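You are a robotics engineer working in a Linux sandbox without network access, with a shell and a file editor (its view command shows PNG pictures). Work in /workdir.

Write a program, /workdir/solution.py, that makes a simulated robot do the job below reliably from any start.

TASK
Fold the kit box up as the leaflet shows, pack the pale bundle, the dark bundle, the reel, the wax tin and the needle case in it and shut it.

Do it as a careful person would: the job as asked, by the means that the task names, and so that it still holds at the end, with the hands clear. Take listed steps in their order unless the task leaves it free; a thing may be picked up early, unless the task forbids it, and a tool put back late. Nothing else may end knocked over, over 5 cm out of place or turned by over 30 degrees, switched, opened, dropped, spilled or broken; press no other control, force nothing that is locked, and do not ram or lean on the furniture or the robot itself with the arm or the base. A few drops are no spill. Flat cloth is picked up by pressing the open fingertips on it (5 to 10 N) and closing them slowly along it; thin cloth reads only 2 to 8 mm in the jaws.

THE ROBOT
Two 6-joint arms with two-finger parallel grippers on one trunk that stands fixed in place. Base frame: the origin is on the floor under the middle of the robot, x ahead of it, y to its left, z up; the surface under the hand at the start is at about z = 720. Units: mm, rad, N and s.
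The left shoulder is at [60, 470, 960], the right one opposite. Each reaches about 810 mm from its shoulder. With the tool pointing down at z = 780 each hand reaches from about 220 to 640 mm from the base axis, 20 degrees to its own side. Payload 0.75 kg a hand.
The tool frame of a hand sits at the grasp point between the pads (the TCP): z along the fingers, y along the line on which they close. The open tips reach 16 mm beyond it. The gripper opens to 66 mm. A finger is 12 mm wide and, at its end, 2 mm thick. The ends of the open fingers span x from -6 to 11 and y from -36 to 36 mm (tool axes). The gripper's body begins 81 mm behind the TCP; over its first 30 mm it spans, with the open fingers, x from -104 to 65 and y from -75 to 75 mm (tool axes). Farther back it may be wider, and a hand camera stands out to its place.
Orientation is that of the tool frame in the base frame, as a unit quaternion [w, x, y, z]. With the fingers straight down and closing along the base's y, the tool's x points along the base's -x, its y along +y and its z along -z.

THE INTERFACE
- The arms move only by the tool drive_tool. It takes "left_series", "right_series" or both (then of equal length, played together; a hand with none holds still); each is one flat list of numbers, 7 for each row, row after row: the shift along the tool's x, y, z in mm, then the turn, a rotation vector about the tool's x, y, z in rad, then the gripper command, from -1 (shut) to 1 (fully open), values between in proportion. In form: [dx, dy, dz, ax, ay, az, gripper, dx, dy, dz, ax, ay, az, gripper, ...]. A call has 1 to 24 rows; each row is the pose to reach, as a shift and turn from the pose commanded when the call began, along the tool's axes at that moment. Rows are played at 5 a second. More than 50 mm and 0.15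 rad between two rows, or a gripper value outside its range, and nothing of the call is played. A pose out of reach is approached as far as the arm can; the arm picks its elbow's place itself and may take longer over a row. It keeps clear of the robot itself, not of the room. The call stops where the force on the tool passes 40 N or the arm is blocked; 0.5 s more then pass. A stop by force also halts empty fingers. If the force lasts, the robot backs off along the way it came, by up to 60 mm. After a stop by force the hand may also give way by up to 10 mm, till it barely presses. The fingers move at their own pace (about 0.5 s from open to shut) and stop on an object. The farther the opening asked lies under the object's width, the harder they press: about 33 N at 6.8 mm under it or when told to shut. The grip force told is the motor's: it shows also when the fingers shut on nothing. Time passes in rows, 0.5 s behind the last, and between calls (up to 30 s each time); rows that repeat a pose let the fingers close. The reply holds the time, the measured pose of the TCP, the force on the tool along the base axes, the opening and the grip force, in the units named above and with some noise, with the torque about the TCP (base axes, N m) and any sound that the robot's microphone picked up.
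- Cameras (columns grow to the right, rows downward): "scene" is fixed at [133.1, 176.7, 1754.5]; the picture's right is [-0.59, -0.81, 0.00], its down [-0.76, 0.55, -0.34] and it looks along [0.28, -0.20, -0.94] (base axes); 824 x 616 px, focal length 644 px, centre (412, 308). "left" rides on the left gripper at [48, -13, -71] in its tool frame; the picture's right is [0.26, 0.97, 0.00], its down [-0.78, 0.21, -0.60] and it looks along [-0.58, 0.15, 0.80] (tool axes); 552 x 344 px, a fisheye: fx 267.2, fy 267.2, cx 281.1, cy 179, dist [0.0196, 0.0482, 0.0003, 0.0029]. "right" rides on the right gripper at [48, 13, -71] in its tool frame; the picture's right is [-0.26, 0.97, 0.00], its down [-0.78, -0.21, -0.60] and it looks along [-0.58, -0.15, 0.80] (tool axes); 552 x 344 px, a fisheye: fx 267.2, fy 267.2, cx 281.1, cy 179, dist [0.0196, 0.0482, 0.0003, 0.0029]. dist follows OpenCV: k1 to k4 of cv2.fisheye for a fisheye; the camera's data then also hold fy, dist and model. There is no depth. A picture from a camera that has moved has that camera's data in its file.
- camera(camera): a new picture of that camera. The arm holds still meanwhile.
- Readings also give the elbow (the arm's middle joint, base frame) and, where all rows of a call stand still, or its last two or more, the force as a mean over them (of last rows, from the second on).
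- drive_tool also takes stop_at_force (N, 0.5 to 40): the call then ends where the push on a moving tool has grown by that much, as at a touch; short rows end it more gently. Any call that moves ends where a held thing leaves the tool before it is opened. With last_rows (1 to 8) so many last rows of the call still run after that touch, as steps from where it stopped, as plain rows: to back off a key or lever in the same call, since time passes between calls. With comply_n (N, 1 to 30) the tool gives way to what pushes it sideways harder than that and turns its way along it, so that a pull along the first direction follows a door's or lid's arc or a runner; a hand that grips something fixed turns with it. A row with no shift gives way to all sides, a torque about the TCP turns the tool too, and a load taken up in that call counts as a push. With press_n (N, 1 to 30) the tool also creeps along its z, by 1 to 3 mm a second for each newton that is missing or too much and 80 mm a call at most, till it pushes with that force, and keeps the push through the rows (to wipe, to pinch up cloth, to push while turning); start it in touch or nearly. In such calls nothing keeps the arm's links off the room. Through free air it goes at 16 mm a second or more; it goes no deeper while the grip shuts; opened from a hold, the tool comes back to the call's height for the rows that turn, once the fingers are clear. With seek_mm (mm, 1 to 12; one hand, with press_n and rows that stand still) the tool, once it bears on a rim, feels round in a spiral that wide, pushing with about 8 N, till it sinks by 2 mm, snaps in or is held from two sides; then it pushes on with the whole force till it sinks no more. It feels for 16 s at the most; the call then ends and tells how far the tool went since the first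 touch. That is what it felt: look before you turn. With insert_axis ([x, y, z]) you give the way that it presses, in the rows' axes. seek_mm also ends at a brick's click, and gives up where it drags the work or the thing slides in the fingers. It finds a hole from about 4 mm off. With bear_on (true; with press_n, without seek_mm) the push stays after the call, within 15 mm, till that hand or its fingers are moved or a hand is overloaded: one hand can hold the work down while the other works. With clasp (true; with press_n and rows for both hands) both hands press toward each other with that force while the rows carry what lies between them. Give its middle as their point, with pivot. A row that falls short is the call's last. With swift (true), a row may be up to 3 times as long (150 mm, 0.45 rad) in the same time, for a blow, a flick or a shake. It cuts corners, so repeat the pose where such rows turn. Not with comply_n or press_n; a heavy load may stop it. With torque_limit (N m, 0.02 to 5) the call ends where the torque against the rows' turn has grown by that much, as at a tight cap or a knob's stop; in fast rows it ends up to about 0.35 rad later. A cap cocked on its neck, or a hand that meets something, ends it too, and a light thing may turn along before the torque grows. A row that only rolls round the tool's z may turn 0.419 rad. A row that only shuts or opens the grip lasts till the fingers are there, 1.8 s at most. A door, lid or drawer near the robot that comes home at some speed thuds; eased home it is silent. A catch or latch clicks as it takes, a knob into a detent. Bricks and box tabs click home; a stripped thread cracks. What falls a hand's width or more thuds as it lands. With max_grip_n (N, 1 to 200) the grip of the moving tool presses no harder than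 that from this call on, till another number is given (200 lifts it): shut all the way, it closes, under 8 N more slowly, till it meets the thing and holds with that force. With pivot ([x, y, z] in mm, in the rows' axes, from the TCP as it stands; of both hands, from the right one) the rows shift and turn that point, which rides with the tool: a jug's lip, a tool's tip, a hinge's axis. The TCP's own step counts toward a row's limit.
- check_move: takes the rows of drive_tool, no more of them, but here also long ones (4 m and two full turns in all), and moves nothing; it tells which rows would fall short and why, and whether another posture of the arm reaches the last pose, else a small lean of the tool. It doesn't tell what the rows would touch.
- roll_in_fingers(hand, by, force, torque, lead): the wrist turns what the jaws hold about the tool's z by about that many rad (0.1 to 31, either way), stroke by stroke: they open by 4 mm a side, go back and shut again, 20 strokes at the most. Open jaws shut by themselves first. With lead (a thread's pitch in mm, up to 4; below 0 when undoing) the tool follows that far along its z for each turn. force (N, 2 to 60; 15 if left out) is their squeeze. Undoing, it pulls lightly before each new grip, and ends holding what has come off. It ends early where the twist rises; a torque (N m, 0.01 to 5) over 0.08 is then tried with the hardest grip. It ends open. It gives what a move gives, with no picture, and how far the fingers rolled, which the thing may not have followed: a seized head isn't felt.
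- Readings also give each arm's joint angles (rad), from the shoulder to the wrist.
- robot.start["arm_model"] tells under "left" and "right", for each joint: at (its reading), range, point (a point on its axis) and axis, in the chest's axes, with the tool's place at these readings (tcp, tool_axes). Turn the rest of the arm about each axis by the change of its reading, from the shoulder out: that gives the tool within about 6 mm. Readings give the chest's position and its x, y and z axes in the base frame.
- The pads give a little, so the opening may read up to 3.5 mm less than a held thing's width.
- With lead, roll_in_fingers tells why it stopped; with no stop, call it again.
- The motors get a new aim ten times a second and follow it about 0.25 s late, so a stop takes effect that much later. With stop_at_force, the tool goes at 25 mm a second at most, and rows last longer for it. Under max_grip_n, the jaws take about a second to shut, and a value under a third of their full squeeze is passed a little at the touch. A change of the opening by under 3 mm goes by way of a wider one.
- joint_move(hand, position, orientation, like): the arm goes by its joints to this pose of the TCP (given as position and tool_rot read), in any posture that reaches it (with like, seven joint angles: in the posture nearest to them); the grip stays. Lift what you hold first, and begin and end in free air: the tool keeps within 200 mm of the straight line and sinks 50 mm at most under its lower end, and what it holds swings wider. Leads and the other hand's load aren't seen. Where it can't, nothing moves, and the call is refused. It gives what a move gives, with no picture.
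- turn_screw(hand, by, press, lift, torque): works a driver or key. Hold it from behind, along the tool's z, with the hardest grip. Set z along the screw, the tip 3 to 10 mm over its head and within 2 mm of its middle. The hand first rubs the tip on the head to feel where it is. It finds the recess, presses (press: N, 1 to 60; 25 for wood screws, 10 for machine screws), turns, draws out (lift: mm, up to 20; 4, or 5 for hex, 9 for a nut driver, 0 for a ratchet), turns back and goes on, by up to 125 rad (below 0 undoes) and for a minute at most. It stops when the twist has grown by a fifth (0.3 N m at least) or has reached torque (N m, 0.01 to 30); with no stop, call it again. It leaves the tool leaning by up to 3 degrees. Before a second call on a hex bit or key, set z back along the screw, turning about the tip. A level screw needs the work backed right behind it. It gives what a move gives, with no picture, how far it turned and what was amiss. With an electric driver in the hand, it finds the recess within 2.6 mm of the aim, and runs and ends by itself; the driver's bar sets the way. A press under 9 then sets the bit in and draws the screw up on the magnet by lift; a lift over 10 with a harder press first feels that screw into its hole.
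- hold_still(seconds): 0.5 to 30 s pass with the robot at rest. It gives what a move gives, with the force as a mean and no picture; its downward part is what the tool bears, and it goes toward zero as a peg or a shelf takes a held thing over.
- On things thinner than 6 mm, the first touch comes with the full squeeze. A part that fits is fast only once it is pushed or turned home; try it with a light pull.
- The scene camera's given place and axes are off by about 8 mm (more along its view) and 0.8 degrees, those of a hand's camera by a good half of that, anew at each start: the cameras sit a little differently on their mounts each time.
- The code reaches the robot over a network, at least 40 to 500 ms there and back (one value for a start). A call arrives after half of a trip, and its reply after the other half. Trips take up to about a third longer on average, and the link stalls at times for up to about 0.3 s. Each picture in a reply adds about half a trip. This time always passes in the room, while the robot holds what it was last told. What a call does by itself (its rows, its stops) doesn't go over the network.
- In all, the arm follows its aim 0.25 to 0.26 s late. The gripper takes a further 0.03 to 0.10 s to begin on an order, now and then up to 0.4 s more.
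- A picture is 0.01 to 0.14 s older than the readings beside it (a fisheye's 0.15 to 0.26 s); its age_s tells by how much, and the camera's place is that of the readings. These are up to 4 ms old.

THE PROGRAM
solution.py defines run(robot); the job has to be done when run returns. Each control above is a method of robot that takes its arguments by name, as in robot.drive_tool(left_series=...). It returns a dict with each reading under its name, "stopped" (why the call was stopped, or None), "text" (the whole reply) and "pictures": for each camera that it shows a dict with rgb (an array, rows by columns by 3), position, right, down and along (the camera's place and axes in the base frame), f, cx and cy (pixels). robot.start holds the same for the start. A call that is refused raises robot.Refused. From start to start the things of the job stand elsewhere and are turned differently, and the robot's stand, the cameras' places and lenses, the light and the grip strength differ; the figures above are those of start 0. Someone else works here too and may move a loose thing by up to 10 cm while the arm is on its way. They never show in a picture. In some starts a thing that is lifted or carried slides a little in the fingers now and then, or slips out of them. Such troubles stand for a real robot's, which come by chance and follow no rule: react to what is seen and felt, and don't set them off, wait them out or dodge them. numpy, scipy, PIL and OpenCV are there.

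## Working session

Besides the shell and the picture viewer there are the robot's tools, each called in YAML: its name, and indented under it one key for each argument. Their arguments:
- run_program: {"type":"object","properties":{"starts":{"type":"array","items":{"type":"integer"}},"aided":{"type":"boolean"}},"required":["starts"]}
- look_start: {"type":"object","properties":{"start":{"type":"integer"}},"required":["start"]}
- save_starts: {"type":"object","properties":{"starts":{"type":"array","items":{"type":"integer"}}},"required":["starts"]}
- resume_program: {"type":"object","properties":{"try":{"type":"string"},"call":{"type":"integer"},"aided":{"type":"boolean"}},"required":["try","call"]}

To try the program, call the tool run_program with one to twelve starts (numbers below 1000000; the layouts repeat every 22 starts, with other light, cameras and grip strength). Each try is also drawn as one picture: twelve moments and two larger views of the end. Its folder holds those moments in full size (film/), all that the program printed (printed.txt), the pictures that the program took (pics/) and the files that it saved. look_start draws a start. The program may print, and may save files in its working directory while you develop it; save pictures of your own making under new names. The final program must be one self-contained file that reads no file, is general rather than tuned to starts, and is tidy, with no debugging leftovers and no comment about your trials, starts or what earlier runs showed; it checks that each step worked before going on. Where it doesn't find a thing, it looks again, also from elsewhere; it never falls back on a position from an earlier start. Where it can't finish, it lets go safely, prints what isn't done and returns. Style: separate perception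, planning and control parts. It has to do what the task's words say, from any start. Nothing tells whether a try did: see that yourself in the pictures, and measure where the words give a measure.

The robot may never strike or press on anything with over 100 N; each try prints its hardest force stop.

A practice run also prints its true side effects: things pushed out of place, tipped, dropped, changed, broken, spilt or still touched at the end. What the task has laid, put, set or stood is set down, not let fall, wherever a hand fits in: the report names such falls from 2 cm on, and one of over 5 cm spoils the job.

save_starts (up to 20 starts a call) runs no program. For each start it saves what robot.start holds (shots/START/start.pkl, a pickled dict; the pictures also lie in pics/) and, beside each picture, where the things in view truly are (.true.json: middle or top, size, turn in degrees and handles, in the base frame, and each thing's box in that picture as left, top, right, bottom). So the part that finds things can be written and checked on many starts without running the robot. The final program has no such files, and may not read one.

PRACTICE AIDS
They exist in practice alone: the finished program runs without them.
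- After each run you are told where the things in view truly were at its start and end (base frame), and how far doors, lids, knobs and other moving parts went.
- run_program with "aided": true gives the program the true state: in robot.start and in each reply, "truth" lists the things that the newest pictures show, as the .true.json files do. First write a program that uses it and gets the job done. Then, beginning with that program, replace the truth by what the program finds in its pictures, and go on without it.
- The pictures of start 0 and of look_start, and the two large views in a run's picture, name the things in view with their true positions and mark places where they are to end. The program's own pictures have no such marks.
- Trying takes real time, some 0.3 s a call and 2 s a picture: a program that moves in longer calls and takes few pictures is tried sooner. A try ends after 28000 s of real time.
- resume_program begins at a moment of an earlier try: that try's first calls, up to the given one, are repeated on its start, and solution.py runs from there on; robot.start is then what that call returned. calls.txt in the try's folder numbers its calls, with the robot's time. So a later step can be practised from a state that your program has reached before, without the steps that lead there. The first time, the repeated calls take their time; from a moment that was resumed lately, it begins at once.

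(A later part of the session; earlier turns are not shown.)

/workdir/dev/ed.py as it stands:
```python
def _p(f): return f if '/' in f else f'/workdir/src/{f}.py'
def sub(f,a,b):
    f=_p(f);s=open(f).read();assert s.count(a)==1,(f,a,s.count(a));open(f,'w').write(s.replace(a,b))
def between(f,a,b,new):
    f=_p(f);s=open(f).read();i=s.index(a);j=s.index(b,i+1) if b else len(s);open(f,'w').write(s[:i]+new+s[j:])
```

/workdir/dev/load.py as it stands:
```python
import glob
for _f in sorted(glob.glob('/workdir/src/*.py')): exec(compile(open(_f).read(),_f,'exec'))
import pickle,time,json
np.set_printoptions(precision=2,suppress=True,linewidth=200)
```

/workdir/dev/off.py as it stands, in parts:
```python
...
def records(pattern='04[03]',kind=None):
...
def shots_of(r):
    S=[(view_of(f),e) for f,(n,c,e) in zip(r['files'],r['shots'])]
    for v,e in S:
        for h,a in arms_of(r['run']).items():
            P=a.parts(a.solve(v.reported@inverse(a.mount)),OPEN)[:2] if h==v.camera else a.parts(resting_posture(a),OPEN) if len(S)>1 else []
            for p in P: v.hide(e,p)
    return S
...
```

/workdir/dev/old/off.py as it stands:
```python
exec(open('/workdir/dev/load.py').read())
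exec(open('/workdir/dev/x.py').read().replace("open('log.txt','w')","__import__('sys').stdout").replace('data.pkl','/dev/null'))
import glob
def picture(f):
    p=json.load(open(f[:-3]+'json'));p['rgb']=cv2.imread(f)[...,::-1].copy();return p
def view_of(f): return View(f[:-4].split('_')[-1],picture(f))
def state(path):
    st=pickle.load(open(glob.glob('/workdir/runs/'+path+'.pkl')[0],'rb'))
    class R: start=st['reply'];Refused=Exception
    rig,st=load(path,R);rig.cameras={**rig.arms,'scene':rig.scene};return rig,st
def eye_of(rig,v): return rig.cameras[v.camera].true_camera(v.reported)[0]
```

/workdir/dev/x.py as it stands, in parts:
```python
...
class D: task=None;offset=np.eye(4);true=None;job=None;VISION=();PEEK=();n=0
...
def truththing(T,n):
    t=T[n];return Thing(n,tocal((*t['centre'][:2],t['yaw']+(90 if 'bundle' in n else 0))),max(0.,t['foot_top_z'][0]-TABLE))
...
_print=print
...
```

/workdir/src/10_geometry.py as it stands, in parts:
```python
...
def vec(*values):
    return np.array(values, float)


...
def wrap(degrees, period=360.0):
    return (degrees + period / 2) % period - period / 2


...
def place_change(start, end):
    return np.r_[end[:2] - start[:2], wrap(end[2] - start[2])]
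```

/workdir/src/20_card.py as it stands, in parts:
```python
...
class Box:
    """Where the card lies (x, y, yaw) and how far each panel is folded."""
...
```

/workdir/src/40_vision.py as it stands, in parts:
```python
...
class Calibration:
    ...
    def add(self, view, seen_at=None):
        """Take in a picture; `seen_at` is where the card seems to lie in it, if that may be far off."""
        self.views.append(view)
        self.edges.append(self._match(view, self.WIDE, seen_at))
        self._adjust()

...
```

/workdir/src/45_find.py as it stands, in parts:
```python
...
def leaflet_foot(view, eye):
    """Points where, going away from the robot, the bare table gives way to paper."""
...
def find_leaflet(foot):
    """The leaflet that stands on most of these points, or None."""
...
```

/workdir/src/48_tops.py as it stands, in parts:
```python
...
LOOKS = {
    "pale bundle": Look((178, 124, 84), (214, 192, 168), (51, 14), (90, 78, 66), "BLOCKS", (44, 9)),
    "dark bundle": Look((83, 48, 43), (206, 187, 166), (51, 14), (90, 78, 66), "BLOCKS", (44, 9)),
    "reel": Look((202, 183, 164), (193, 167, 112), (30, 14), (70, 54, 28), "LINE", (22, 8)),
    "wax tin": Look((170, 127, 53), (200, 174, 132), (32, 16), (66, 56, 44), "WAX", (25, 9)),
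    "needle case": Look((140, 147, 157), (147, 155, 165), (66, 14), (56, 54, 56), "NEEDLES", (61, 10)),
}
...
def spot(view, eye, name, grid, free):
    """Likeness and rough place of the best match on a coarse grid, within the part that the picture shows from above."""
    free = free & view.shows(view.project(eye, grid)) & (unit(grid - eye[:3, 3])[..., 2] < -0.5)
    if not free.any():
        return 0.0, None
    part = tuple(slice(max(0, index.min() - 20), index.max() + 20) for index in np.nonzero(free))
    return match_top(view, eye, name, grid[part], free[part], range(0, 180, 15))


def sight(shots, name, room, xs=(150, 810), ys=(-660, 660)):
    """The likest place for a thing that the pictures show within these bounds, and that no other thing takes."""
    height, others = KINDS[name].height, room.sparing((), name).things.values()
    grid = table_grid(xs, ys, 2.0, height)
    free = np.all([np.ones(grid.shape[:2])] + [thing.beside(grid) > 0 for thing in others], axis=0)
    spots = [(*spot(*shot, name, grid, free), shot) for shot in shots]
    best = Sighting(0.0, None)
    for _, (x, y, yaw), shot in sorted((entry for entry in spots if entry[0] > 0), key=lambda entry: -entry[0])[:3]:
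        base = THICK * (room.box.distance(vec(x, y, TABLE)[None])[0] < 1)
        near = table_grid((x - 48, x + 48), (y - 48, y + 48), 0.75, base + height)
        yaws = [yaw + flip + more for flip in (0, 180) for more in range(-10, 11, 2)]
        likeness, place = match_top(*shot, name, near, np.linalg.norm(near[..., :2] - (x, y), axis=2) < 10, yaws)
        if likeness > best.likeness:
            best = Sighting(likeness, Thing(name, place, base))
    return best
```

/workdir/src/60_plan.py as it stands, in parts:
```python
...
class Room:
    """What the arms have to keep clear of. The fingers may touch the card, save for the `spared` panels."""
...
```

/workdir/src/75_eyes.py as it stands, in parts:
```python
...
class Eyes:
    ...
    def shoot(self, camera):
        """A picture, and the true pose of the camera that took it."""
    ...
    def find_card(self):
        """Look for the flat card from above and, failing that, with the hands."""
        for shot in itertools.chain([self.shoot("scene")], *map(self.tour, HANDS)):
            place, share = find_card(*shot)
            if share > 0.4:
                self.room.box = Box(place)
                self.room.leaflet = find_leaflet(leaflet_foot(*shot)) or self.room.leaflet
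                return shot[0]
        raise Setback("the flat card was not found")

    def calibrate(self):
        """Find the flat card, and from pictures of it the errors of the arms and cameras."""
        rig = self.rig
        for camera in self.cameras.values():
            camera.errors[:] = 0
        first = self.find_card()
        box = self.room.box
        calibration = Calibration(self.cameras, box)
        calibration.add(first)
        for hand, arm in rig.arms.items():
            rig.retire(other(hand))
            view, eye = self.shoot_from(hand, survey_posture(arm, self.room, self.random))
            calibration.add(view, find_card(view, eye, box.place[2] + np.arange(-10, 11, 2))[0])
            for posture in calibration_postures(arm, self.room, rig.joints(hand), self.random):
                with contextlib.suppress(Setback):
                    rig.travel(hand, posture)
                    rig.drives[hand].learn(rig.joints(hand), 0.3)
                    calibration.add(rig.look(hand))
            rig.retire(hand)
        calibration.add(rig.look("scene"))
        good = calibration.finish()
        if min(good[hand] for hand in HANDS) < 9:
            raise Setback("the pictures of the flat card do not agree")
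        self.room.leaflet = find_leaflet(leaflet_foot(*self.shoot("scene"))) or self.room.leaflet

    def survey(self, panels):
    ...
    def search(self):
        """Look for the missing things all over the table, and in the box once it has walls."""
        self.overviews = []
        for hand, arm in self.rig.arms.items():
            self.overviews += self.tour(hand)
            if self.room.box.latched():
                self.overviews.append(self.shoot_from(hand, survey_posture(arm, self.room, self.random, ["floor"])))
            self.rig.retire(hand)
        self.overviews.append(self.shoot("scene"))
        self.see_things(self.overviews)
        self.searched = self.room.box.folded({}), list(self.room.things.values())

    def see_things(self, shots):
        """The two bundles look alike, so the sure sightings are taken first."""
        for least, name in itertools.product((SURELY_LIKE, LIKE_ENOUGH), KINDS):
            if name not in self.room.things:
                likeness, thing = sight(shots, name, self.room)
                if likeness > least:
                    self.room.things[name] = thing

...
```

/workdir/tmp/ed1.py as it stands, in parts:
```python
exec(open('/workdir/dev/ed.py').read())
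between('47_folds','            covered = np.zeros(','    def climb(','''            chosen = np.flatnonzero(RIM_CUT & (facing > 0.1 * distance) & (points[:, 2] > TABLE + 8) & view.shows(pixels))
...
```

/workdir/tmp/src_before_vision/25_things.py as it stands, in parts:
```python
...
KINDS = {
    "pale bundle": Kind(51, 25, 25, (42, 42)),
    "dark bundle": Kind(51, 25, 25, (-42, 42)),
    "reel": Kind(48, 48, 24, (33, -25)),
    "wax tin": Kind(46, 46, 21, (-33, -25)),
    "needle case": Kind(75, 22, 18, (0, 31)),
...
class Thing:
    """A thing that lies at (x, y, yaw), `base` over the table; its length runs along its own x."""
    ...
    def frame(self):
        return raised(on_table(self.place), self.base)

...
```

```bash
cd /workdir; cat > tmp/t_leaf.py <<'E'
exec(open('/workdir/dev/off.py').read())
def ends(l): return l and np.r_[l.frame[:2,3],l.frame[:2,3]+l.width*l.frame[:2,1],l.width].round()
seen=set()
for r in records('04[035]','things'):
    if r['run'] in seen: continue
    seen.add(r['run'])
    S=shots_of(r);feet=[leaflet_foot(*s) for s in S]
    T=[t for n,t in r['T'].items() if 'leaf' in n]
    _print(r['id'],[len(f) for f in feet],ends(find_leaflet(feet[-1])),ends(find_leaflet(np.concatenate(feet))),T and (np.round(T[0]['centre']),T[0]['yaw']))
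E
time python3 tmp/t_leaf.py
```

```text
040.110.0 [28, 33, 0, 31, 67, 2, 86] [ 616. -222.  681.  214.  441.] [ 614. -230.  684.  214.  449.] []
040.112.0 [11, 48, 0, 0, 26, 30, 126] [ 721. -260.  670.  184.  448.] [ 725. -281.  672.  173.  456.] []
040.116.0 [76, 17, 0, 0, 0, 9, 86] [748. -66. 601. 350. 441.] [746. -62. 602. 353. 439.] []
040.117.0 [21, 55, 0, 92, 49, 23, 89] [ 663. -317.  618.  212.  531.] [ 654. -203.  616.  236.  441.] []
040.119.0 [34, 3, 0, 7, 53, 61, 96] [ 623. -232.  751.  184.  435.] [ 619. -237.  754.  191.  449.] []
040.121.0 [36, 0, 0, 47, 72, 64, 110] [ 669. -426.  637.   14.  442.] [ 669. -420.  636.   16.  437.] []
040.123.0 [37, 1, 70, 21, 0, 56, 136] [ 644. -202.  680.  234.  438.] [ 646. -192.  685.  256.  449.] []
040.125.0 [25, 0, 0, 21, 0, 0, 93] [ 638. -271.  656.  167.  438.] [ 638. -273.  657.  169.  442.] []
040.126.0 [38, 1, 0, 0, 58, 57, 91] [ 646. -160.  598.  276.  439.] [ 647. -158.  597.  286.  447.] []
040.127.0 [29, 0, 40, 25, 0, 30, 90] [ 617. -194.  647.  246.  441.] [ 616. -204.  649.  244.  449.] []
040.129.0 [8, 0, 0, 91, 5, 0, 110] [ 747. -259.  615.  159.  438.] [ 751. -262.  616.  158.  441.] []
040.131.0 [8, 30, 0, 40, 40, 36, 83] [ 601. -300.  648.  136.  439.] [ 599. -296.  652.  148.  447.] []
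043.133.0 [23, 90, 1, 24, 38, 17, 99] [ 675. -216.  625.  220.  439.] [ 678. -222.  626.  218.  443.] []
043.135.0 [12, 18, 0, 32, 84, 13, 124] [ 606. -265.  719.  161.  441.] [ 605. -258.  724.  174.  447.] []
043.137.0 [41, 45, 19, 97, 17, 0, 82] [ 687. -311.  691.  131.  442.] [ 690. -321.  694.  129.  450.] []
043.140.0 [80, 39, 77, 0, 3, 0, 92] [608. -31. 608. 407. 438.] [609. -28. 608. 424. 452.] []
043.141.0 [29, 0, 62, 22, 53, 63, 85] [ 623. -228.  751.  188.  436.] [ 618. -237.  756.  197.  455.] []
043.142.0 [1, 27, 0, 79, 3, 58, 155] [ 662. -287.  632.  155.  443.] [ 661. -296.  631.  144.  441.] []
043.144.0 [39, 55, 0, 65, 34, 19, 72] [ 728. -268.  606.  292.  572.] [ 700. -132.  608.  311.  452.] []
043.146.0 [30, 65, 0, 34, 0, 4, 107] [ 667. -118.  578.  314.  441.] [ 669. -120.  576.  323.  453.] []
043.149.0 [27, 39, 0, 21, 24, 69, 86] [ 621. -198.  648.  242.  441.] [ 619. -200.  652.  244.  445.] []
043.150.0 [26, 36, 0, 38, 48, 55, 85] [ 683. -227.  679.  215.  442.] [ 684. -233.  683.  221.  454.] []
043.152.0 [14, 36, 0, 36, 39, 0, 90] [ 703. -222.  638.  210.  437.] [ 706. -228.  637.  220.  453.] []
045.308.0 [18, 71, 17, 33, 50, 100, 100] [ 614. -218.  680.  218.  441.] [ 615. -223.  683.  224.  452.] []
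045.311.0 [0, 68, 43, 30, 36, 0, 82] [ 607. -256.  725.  172.  443.] [ 605. -264.  729.  173.  454.] []
045.314.0 [80, 56, 2, 3, 0, 2, 103] [737. -59. 592. 359. 443.] [739. -61. 591. 363. 450.] []
045.315.0 [26, 0, 135, 26, 4, 0, 69] [ 661. -144.  574.  540.  689.] [ 655. -219.  617.  219.  441.] []
045.317.0 [26, 7, 36, 13, 41, 29, 101] [ 612. -235.  744.  187.  443.] [ 612. -233.  749.  196.  451.] []
045.320.0 [43, 68, 85, 62, 7, 3, 92] [ 694. -129.  599.  305.  444.] [ 697. -131.  600.  303.  444.] []
045.322.0 [48, 30, 119, 21, 0, 0, 119] [654. -95. 571. 335. 439.] [ 660. -121.  571.  319.  449.] []
045.324.0 [23, 45, 29, 19, 4, 2, 89] [ 640. -165.  594.  273.  440.] [ 642. -162.  592.  282.  447.] (array([710.,  67., 853.]), -84.0)
045.325.0 [20, 45, 107, 20, 12, 29, 91] [ 615. -198.  646.  242.  441.] [ 615. -200.  646.  236.  437.] (array([723.,  17., 853.]), -94.0)
045.327.0 [13, 0, 0, 32, 37, 20, 91] [ 744. -267.  613.  151.  439.] [ 749. -276.  616.  154.  450.] []
045.328.0 [22, 1, 56, 22, 0, 0, 84] [ 697. -230.  631.  206.  441.] [ 700. -234.  633.  208.  447.] []
045.329.0 [3, 27, 0, 55, 4, 0, 87] [ 592. -292.  644.  144.  439.] [ 591. -298.  647.  146.  447.] []
real	0m11.290s
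user	0m9.757s
sys	0m0.507s
```

```bash
cd /workdir; cat > tmp/e1.py <<'E'
exec(open('/workdir/dev/ed.py').read())
sub('75_eyes','''                self.room.leaflet = find_leaflet(leaflet_foot(*shot)) or self.room.leaflet
                return shot[0]''','''                self.see_leaflet([shot])
                return shot[0]''')
sub('75_eyes','''        self.room.leaflet = find_leaflet(leaflet_foot(*self.shoot("scene"))) or self.room.leaflet
''','''        self.see_leaflet([self.shoot("scene")])

    def see_leaflet(self, shots):
        self.room.leaflet = find_leaflet(np.concatenate([leaflet_foot(*shot) for shot in shots])) or self.room.leaflet
''')
sub('75_eyes','''        self.see_things(self.overviews)
''','''        self.see_leaflet(self.overviews)
        self.see_things(self.overviews)
''')
sub('48_tops','(51, 14), (90, 78, 66), "BLOCKS", (44, 9)),\n    "dark','(51, 14), (84, 72, 60), "BLOCKS", (40, 7)),\n    "dark')
sub('48_tops','(90, 78, 66), "BLOCKS", (44, 9))','(84, 72, 60), "BLOCKS", (40, 7))')
sub('48_tops','"LINE", (22, 8)','"LINE", (22, 7)')
sub('48_tops','"WAX", (25, 9)','"WAX", (25, 8)')
sub('48_tops','"NEEDLES", (61, 10)','"NEEDLES", (60, 9)')
E
cp src/48_tops.py tmp/48_old.py; python3 tmp/e1.py
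cat > dev/ething.py <<'E'
"ething.py thing|things step [ids]"
import os;os.environ['OMP_NUM_THREADS']=os.environ['OPENBLAS_NUM_THREADS']='1'
exec(open('/workdir/dev/off.py').read());cv2.setNumThreads(1)
if os.environ.get('TOPS'): exec(open(os.environ['TOPS']).read())
import multiprocessing as mp
R=[r for r in records(os.environ.get('RUNS','045'),sys.argv[1]) if not(r['id'].startswith('040.131') and int(r['id'].split('.')[-1])>55)]
R=[r for r in R if r['id'] in sys.argv[3:]] if sys.argv[3:] else R[::int(sys.argv[2])]
def one(r):
    S=shots_of(r);D.offset=r['offset'];room=Room();room.box=Box(*r['box']);out=[]
    if not os.environ.get('ALL'): room.things={n:Thing(n,*v) for n,v in r['things'].items()}
    for n in ([r['what']] if r['what'] and not os.environ.get('ALL') else KINDS):
        t=truththing(r['T'],n) if n in r['T'] else None
        t0=time.process_time()
        if r['what']: x,y,_=r['things'][r['what']][0];s=sight(S,n,room,(x-130,x+130),(y-130,y+130))
        else: s=sight(S,n,room)
        if not s.thing:
            if n==r['what']: _print('none',r['id'],n)
            continue
        d=place_change(t.place,s.thing.place) if t else vec(999,999,0);d[2]=0 if s.thing.round else wrap(d[2],180)
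        out.append((r['id'],n,0,S[0][0].camera,s.likeness,d,s.thing.place,t and t.base,time.process_time()-t0,n==r['what'] or not r['what']))
    return out
with mp.Pool(2) as p: O=sum(p.map(one,R,1),[])
pickle.dump(O,open('/workdir/tmp/ething.pkl','wb'))
for n in KINDS:
    G=[o for o in O if o[1]==n and abs(o[5][:2]).max()<15];B=[o for o in O if o[1]==n and abs(o[5][:2]).max()>=15];d=np.array([o[5] for o in G])
    if not G: continue
    _print(f'{n:12s}',len(G),'like',(100*np.percentile([o[4] for o in G],(0,5,50,100))).round(),'sd',d.std(0),'max',abs(d).max(0),'| false',len(B),B and (100*np.percentile([o[4] for o in B],(50,95,100))).round())
    for o in sorted([o for o in G if o[9]],key=lambda o:o[4])[:3]+sorted(G,key=lambda o:-abs(o[5][:2]).max())[:1]+sorted(B,key=lambda o:-o[4])[:2]+[o for o in B if o[9]][:3]: _print('      ',o[0],o[3],'%.2f'%o[4],o[5],o[6],o[7])
_print('cpu',np.mean([o[8] for o in O]))
E
time TOPS=tmp/48_old.py python3 dev/ething.py thing 1; time python3 dev/ething.py thing 1
```

```text
pale bundle  31 like [52. 56. 75. 83.] sd [0.8 4.5 0.8] max [ 1.8 12.1  2. ] | false 0 []
       045.324.30 left 0.52 [-0.1 -9.8 -0.8] [423.6 -15.4  90. ] 3.0
       045.325.35 left 0.56 [ 0.1 -9.8  0.2] [404.8  66.1  90. ] 3.0
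       045.322.33 left 0.56 [  0.4 -10.   -0.1] [421.  -18.6  90. ] 3.0
       045.314.33 left 0.61 [  0.1 -12.1  -1.1] [422.2 -17.9  90. ] 3.0
dark bundle  32 like [61. 64. 79. 88.] sd [0.8 3.4 0.7] max [ 2.8 10.6  2. ] | false 0 []
       045.325.37 left 0.61 [ 0.1 -1.1  0.2] [328.8  75.  270. ] 3.0
       045.308.36 left 0.64 [  0.1 -10.6   0.3] [350.  -19.1  92. ] 3.0
       045.327.38 left 0.64 [ 0.3 -9.2 -0.2] [334.2  -1.5  90. ] 3.0
       045.308.36 left 0.64 [  0.1 -10.6   0.3] [350.  -19.1  92. ] 3.0
reel         24 like [86. 87. 91. 96.] sd [0.5 0.6 0. ] max [1.5 1.3 0. ] | false 6 [14. 21. 22.]
       045.308.38 right 0.86 [ 0.3 -1.3  0. ] [424.1 -76.9 206. ] 3.0
       045.329.36 right 0.87 [-0.3 -0.5  0. ] [415.6 -70.5 156. ] 3.0
       045.314.37 right 0.87 [-0.7 -0.4  0. ] [413.4 -73.3 291. ] 3.0
       045.320.36 right 0.94 [-1.5  0.5  0. ] [ 619.2 -240.   105. ] 0.0
       045.327.39 right 0.22 [-29.2 -11.8   0. ] [ 729.  -340.5  113. ] 0.0
       045.327.45 right 0.18 [-29.7  -8.3   0. ] [ 728.5 -337.    85. ] 0.0
       045.327.39 right 0.22 [-29.2 -11.8   0. ] [ 729.  -340.5  113. ] 0.0
       045.327.41 right 0.13 [-32.9  -6.1   0. ] [ 725.2 -334.8   25. ] 0.0
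       045.327.43 right 0.13 [-53.7 -14.6   0. ] [ 704.5 -343.2   13. ] 0.0
wax tin      27 like [69. 69. 78. 86.] sd [0.5 0.6 0. ] max [1.3 1.5 0. ] | false 0 []
       045.320.39 right 0.69 [0.1 0.3 0. ] [353.7 -77.4 345. ] 3.0
       045.329.38 right 0.69 [-0.6  0.3  0. ] [349.4 -70.6 169. ] 3.0
       045.328.47 right 0.69 [ 0.6 -1.3  0. ] [ 294.5 -433.5   83. ] 0.0
       045.308.3 right 0.77 [-0.4 -1.5  0. ] [ 430. -296.   11.] 0.0
needle case  29 like [41. 54. 76. 82.] sd [2.4 1.  0.7] max [13.5  4.   1.2] | false 9 [49. 54. 54.]
       045.311.40 right 0.41 [-13.5  -4.   -0.6] [ 583.8 -406.    21. ] 0.0
       045.325.45 right 0.50 [0.2 0.3 0.2] [367.8  60.3  90. ] 3.0
       045.314.41 right 0.61 [ 0.  -0.6 -1.1] [385.1 -17.5 270. ] 3.0
       045.311.40 right 0.41 [-13.5  -4.   -0.6] [ 583.8 -406.    21. ] 0.0
       045.311.39 right 0.54 [19.5  8.5 -0.6] [ 616.8 -393.5   21. ] 0.0
       045.311.36 right 0.53 [19.   8.7  1.4] [ 616.2 -393.2   23. ] 0.0
       045.311.36 right 0.53 [19.   8.7  1.4] [ 616.2 -393.2   23. ] 0.0
       045.311.37 right 0.41 [-30.   -8.3  -8.6] [ 567.2 -410.2   13. ] 0.0
       045.311.39 right 0.54 [19.5  8.5 -0.6] [ 616.8 -393.5   21. ] 0.0
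cpu 1.0046410848291136
pale bundle  31 like [54. 65. 80. 89.] sd [0.8 3.4 0.7] max [ 1.8 13.3  1.1] | false 0 []
       045.322.33 left 0.54 [  0.4 -13.   -0.1] [421.  -21.6  90. ] 3.0
       045.325.35 left 0.55 [  0.1 -13.3   0.2] [404.8  62.6  90. ] 3.0
       045.314.33 left 0.74 [ 0.1 -0.1 -1.1] [422.2  -5.9  90. ] 3.0
       045.325.35 left 0.55 [  0.1 -13.3   0.2] [404.8  62.6  90. ] 3.0
dark bundle  32 like [56. 66. 83. 92.] sd [0.7 3.2 0.7] max [ 2.3 13.3  2. ] | false 0 []
       045.308.36 left 0.56 [  0.1 -13.3   0.3] [350.  -21.8  92. ] 3.0
       045.324.33 left 0.65 [  0.4 -10.1  -0.8] [348.1 -20.5  90. ] 3.0
       045.325.37 left 0.66 [ 0.1 -0.1  0.2] [328.8  76.  270. ] 3.0
       045.308.36 left 0.56 [  0.1 -13.3   0.3] [350.  -21.8  92. ] 3.0
reel         24 like [86. 87. 91. 96.] sd [0.5 0.5 0. ] max [1.5 0.9 0. ] | false 6 [13. 20. 20.]
       045.308.38 right 0.86 [ 0.3 -0.6  0. ] [424.1 -76.2 208. ] 3.0
       045.329.36 right 0.87 [-0.3 -0.5  0. ] [415.6 -70.5 156. ] 3.0
       045.314.37 right 0.87 [-0.7 -0.4  0. ] [413.4 -73.3 291. ] 3.0
       045.320.36 right 0.94 [-1.5  0.5  0. ] [ 619.2 -240.   105. ] 0.0
       045.327.39 right 0.20 [-29.2 -11.8   0. ] [ 729.  -340.5  113. ] 0.0
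       045.327.45 right 0.17 [-29.7  -7.6   0. ] [ 728.5 -336.2   85. ] 0.0
       045.327.39 right 0.20 [-29.2 -11.8   0. ] [ 729.  -340.5  113. ] 0.0
       045.327.41 right 0.12 [-52.2 -11.8   0. ] [ 706.  -340.5  167. ] 0.0
       045.327.43 right 0.13 [-53.7 -14.6   0. ] [ 704.5 -343.2   11. ] 0.0
wax tin      27 like [70. 70. 78. 86.] sd [0.5 0.6 0. ] max [1.3 1.5 0. ] | false 0 []
       045.328.47 right 0.70 [ 0.6 -1.3  0. ] [ 294.5 -433.5   83. ] 0.0
       045.320.39 right 0.70 [0.1 0.3 0. ] [353.7 -77.4 345. ] 3.0
       045.329.38 right 0.70 [-0.6  0.3  0. ] [349.4 -70.6 169. ] 3.0
       045.308.3 right 0.77 [-0.4 -1.5  0. ] [ 430. -296.   11.] 0.0
needle case  34 like [53. 63. 77. 83.] sd [0.5 0.7 0.6] max [1.6 2.1 1.1] | false 4 [49. 54. 54.]
       045.325.45 right 0.53 [0.2 0.3 0.2] [367.8  60.3  90. ] 3.0
       045.314.41 right 0.62 [ 0.  -0.6 -1.1] [385.1 -17.5 270. ] 3.0
       045.328.50 right 0.64 [-0.3 -0.  -1. ] [385.6 -15.2 270. ] 3.0
       045.325.42 right 0.78 [-0.7  2.1 -0.8] [ 580.2 -343.8  306. ] 0.0
       045.311.39 right 0.54 [19.5  8.5 -0.6] [ 616.8 -393.5   21. ] 0.0
       045.311.36 right 0.53 [19.   8.7  1.4] [ 616.2 -393.2   23. ] 0.0
       045.311.36 right 0.53 [19.   8.7  1.4] [ 616.2 -393.2   23. ] 0.0
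       045.311.37 right 0.44 [-30.   -8.3  -8.6] [ 567.2 -410.2   13. ] 0.0
       045.311.39 right 0.54 [19.5  8.5 -0.6] [ 616.8 -393.5   21. ] 0.0
cpu 1.0068236185696198
real	1m23.781s
user	2m42.316s
sys	0m0.367s

real	1m23.644s
user	2m42.722s
sys	0m0.300s
```

```bash
cd /workdir; cat > tmp/e2.py <<'E'
exec(open('/workdir/dev/ed.py').read())
sub('48_tops','[..., 2] < -0.5)','[..., 2] < -0.3)')
sub('48_tops','range(0, 180, 15))','range(0, 360, 15))')
sub('48_tops','(x - 48, x + 48), (y - 48, y + 48)','(x - 58, x + 58), (y - 58, y + 58)')
sub('48_tops','axis=2) < 10, yaws','axis=2) < 22, yaws')
E
python3 tmp/e2.py;  time python3 dev/ething.py thing 1; grep -n "pack the reel" -A12 runs/045_start327/log.txt | head -40
```

```text
pale bundle  31 like [61. 72. 81. 88.] sd [0.8 0.9 0.7] max [1.8 2.  1.1] | false 0 []
       045.325.35 left 0.61 [-0.2 -0.3  0.2] [404.5  75.6 270. ] 3.0
       045.322.33 left 0.69 [ 0.2 -0.8 -0.1] [420.8  -9.3 270. ] 3.0
       045.314.33 left 0.74 [ 0.6 -0.3 -1.1] [422.7  -6.2 270. ] 3.0
       045.308.34 left 0.75 [ 0.1 -2.   0.3] [424.   -6.6 272. ] 3.0
dark bundle  32 like [66. 73. 83. 91.] sd [0.9 0.8 0.6] max [2.6 1.9 1.4] | false 0 []
       045.325.37 left 0.66 [-0.2  0.4  0.2] [328.5  76.5 450. ] 3.0
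       045.329.34 left 0.72 [-0.4 -0.1 -0.9] [340.7  -2.   90. ] 3.0
       045.311.31 left 0.73 [ 1.  -0.5  0.4] [342.7  -8.8 270. ] 3.0
       045.329.31 left 0.74 [-2.6 -0.9 -0.9] [667.  227.5 262. ] 0.0
reel         30 like [86. 87. 92. 96.] sd [0.5 0.5 0. ] max [1.2 1.1 0. ] | false 0 []
       045.308.38 right 0.86 [ 0.1 -0.8  0. ] [423.8 -76.4 208. ] 3.0
       045.329.36 right 0.87 [-0.6 -0.8  0. ] [415.4 -70.8 154. ] 3.0
       045.314.37 right 0.88 [-0.2 -0.7  0. ] [413.9 -73.5 291. ] 3.0
       045.322.36 right 0.93 [-1.2  0.1  0. ] [ 525.  -272.2   86. ] 0.0
wax tin      27 like [70. 70. 78. 88.] sd [0.6 0.7 0. ] max [1.5 1.7 0. ] | false 0 []
       045.320.39 right 0.70 [0.6 0.1 0. ] [354.2 -77.7 345. ] 3.0
       045.328.47 right 0.70 [ 0.3 -0.8  0. ] [ 294.2 -433.    85. ] 0.0
       045.329.38 right 0.70 [-0.1  0.   0. ] [349.9 -70.8 527. ] 3.0
       045.308.3 right 0.77 [-0.7 -1.7  0. ] [ 429.8 -296.2   11. ] 0.0
needle case  38 like [51. 61. 77. 84.] sd [0.9 0.7 0.6] max [5.  2.1 1.1] | false 0 []
       045.311.37 right 0.51 [-5.  -0.8 -0.6] [ 592.2 -402.8  381. ] 0.0
       045.325.45 right 0.53 [0.7 0.1 0.2] [368.3  60.1  90. ] 3.0
       045.314.41 right 0.62 [ 0.5 -0.3 -1.1] [385.6 -17.2 270. ] 3.0
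       045.311.37 right 0.51 [-5.  -0.8 -0.6] [ 592.2 -402.8  381. ] 0.0
cpu 1.3911443044240503
381:== pack the reel 1 t=2264 #1000
382-  thing reel [ 759.2 -330.   283. ] 0.0 | TRUE [-1.1  1.3  0.2]
383:>> Setback (pack the reel): the reel is not where it was
384-    _back_off  r [ 335.  -324.5   68.1] lag [ 0.1 -2.9  1.9] F [ 6  0 -7] w 65.8 #1004 
385-    _back_off  r [ 304.3 -335.3  135.9] lag [-0.3 -3.4 -0.3] F [ 1  0 -6] w 65.8 #1005 
386-== find the reel 1 t=2282 #1006
387-  thing pale bundle [409.7   2.1 270. ] 2.5 | TRUE [-0.7 -0.1  0.2] local [38.7 34.7]
388-  thing dark bundle [334.2  -1.5  90. ] 2.5 | TRUE [  -0.3    9.2 -179.8] local [-36.9  32. ]
389-  thing reel [ 758.  -329.2  281. ] 0.0 | TRUE [0.2 0.6 2.2]
390-  thing wax tin [ 453.2 -414.8   30. ] 0.0 | TRUE [0.3 0.9 0.2]
391-  thing needle case [ 320. -331.  285.] 0.0 | TRUE [-0.8 -0.3  1.2]
392:== pack the reel 2 t=2353 #1037
393-  thing reel [ 758.  -329.2  281. ] 0.0 | TRUE [0.2 0.6 2.2]
394:>> Setback (pack the reel): the reel is not where it was
395-    _back_off  r [ 332.3 -322.8   69.6] lag [-0.2 -2.4  4.6] F [15  1 -7] w 65.8 #1041 
396-    _back_off  r [ 301.4 -335.3  136.1] lag [-1.  -4.3 -0.1] F [ 1  0 -5] w 65.8 #1042 
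397-== find the reel 2 t=2388 #1043
398-  thing pale bundle [409.7   2.1 270. ] 2.5 | TRUE [-0.7 -0.1  0.2] local [38.7 34.7]
399-  thing dark bundle [334.2  -1.5  90. ] 2.5 | TRUE [  -0.3    9.2 -179.8] local [-36.9  32. ]
400-  thing reel [ 758. -330.  283.] 0.0 | TRUE [0.2 1.3 0.2]
401-  thing wax tin [ 453.2 -414.8   30. ] 0.0 | TRUE [0.3 0.9 0.2]
402-  thing needle case [ 320. -331.  285.] 0.0 | TRUE [-0.8 -0.3  1.2]
403:== pack the reel 3 t=2435 #1070
404-  thing reel [ 758. -330.  283.] 0.0 | TRUE [0.2 1.3 0.2]
405:>> Setback (pack the reel): the reel is not where it was
406-    _back_off  r [ 334.1 -322.7   65.7] lag [ 0.9 -2.   2.1] F [10  1 -8] w 65.8 #1074 
407-    _back_off  r [ 302.8 -334.4  135.8] lag [-0.4 -3.2 -0.4] F [ 1  1 -7] w 65.8 #1075 
408-== find the reel 3 t=2471 #1076
409-  thing pale bundle [409.7   2.1 270. ] 2.5 | TRUE [-0.7 -0.1  0.2] local [38.7 34.7]
410-  thing dark bundle [334.2  -1.5  90. ] 2.5 | TRUE [  -0.3    9.2 -179.8] local [-36.9  32. ]
411-  thing reel [ 758. -330.  283.] 0.0 | TRUE [0.2 1.3 0.2]
412-  thing wax tin [ 453.2 -414.8   30. ] 0.0 | TRUE [0.3 0.9 0.2]
413-  thing needle case [ 320. -331.  285.] 0.0 | TRUE [-0.8 -0.3  1.2]
414:== pack the reel 4 t=2523 #1104
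415-  thing reel [ 758. -330.  283.] 0.0 | TRUE [0.2 1.3 0.2]
416:>> Setback (pack the reel): the reel is not where it was
417-    _back_off  r [ 333.1 -319.6   65.5] lag [-1.  -0.4 -0.5] F [ 2  0 -7] w 65.8 #1108 
418-    _back_off  r [ 304.3 -330.5  135.3] lag [ 0.3 -0.9 -1. ] F [ 0  1 -6] w 65.8 #1109 
419-== find the reel 4 t=2556 #1110
420-  thing pale bundle [409.7   2.1 270. ] 2.5 | TRUE [-0.7 -0.1  0.2] local [38.7 34.7]
real	1m54.054s
user	3m43.287s
sys	0m0.318s
```

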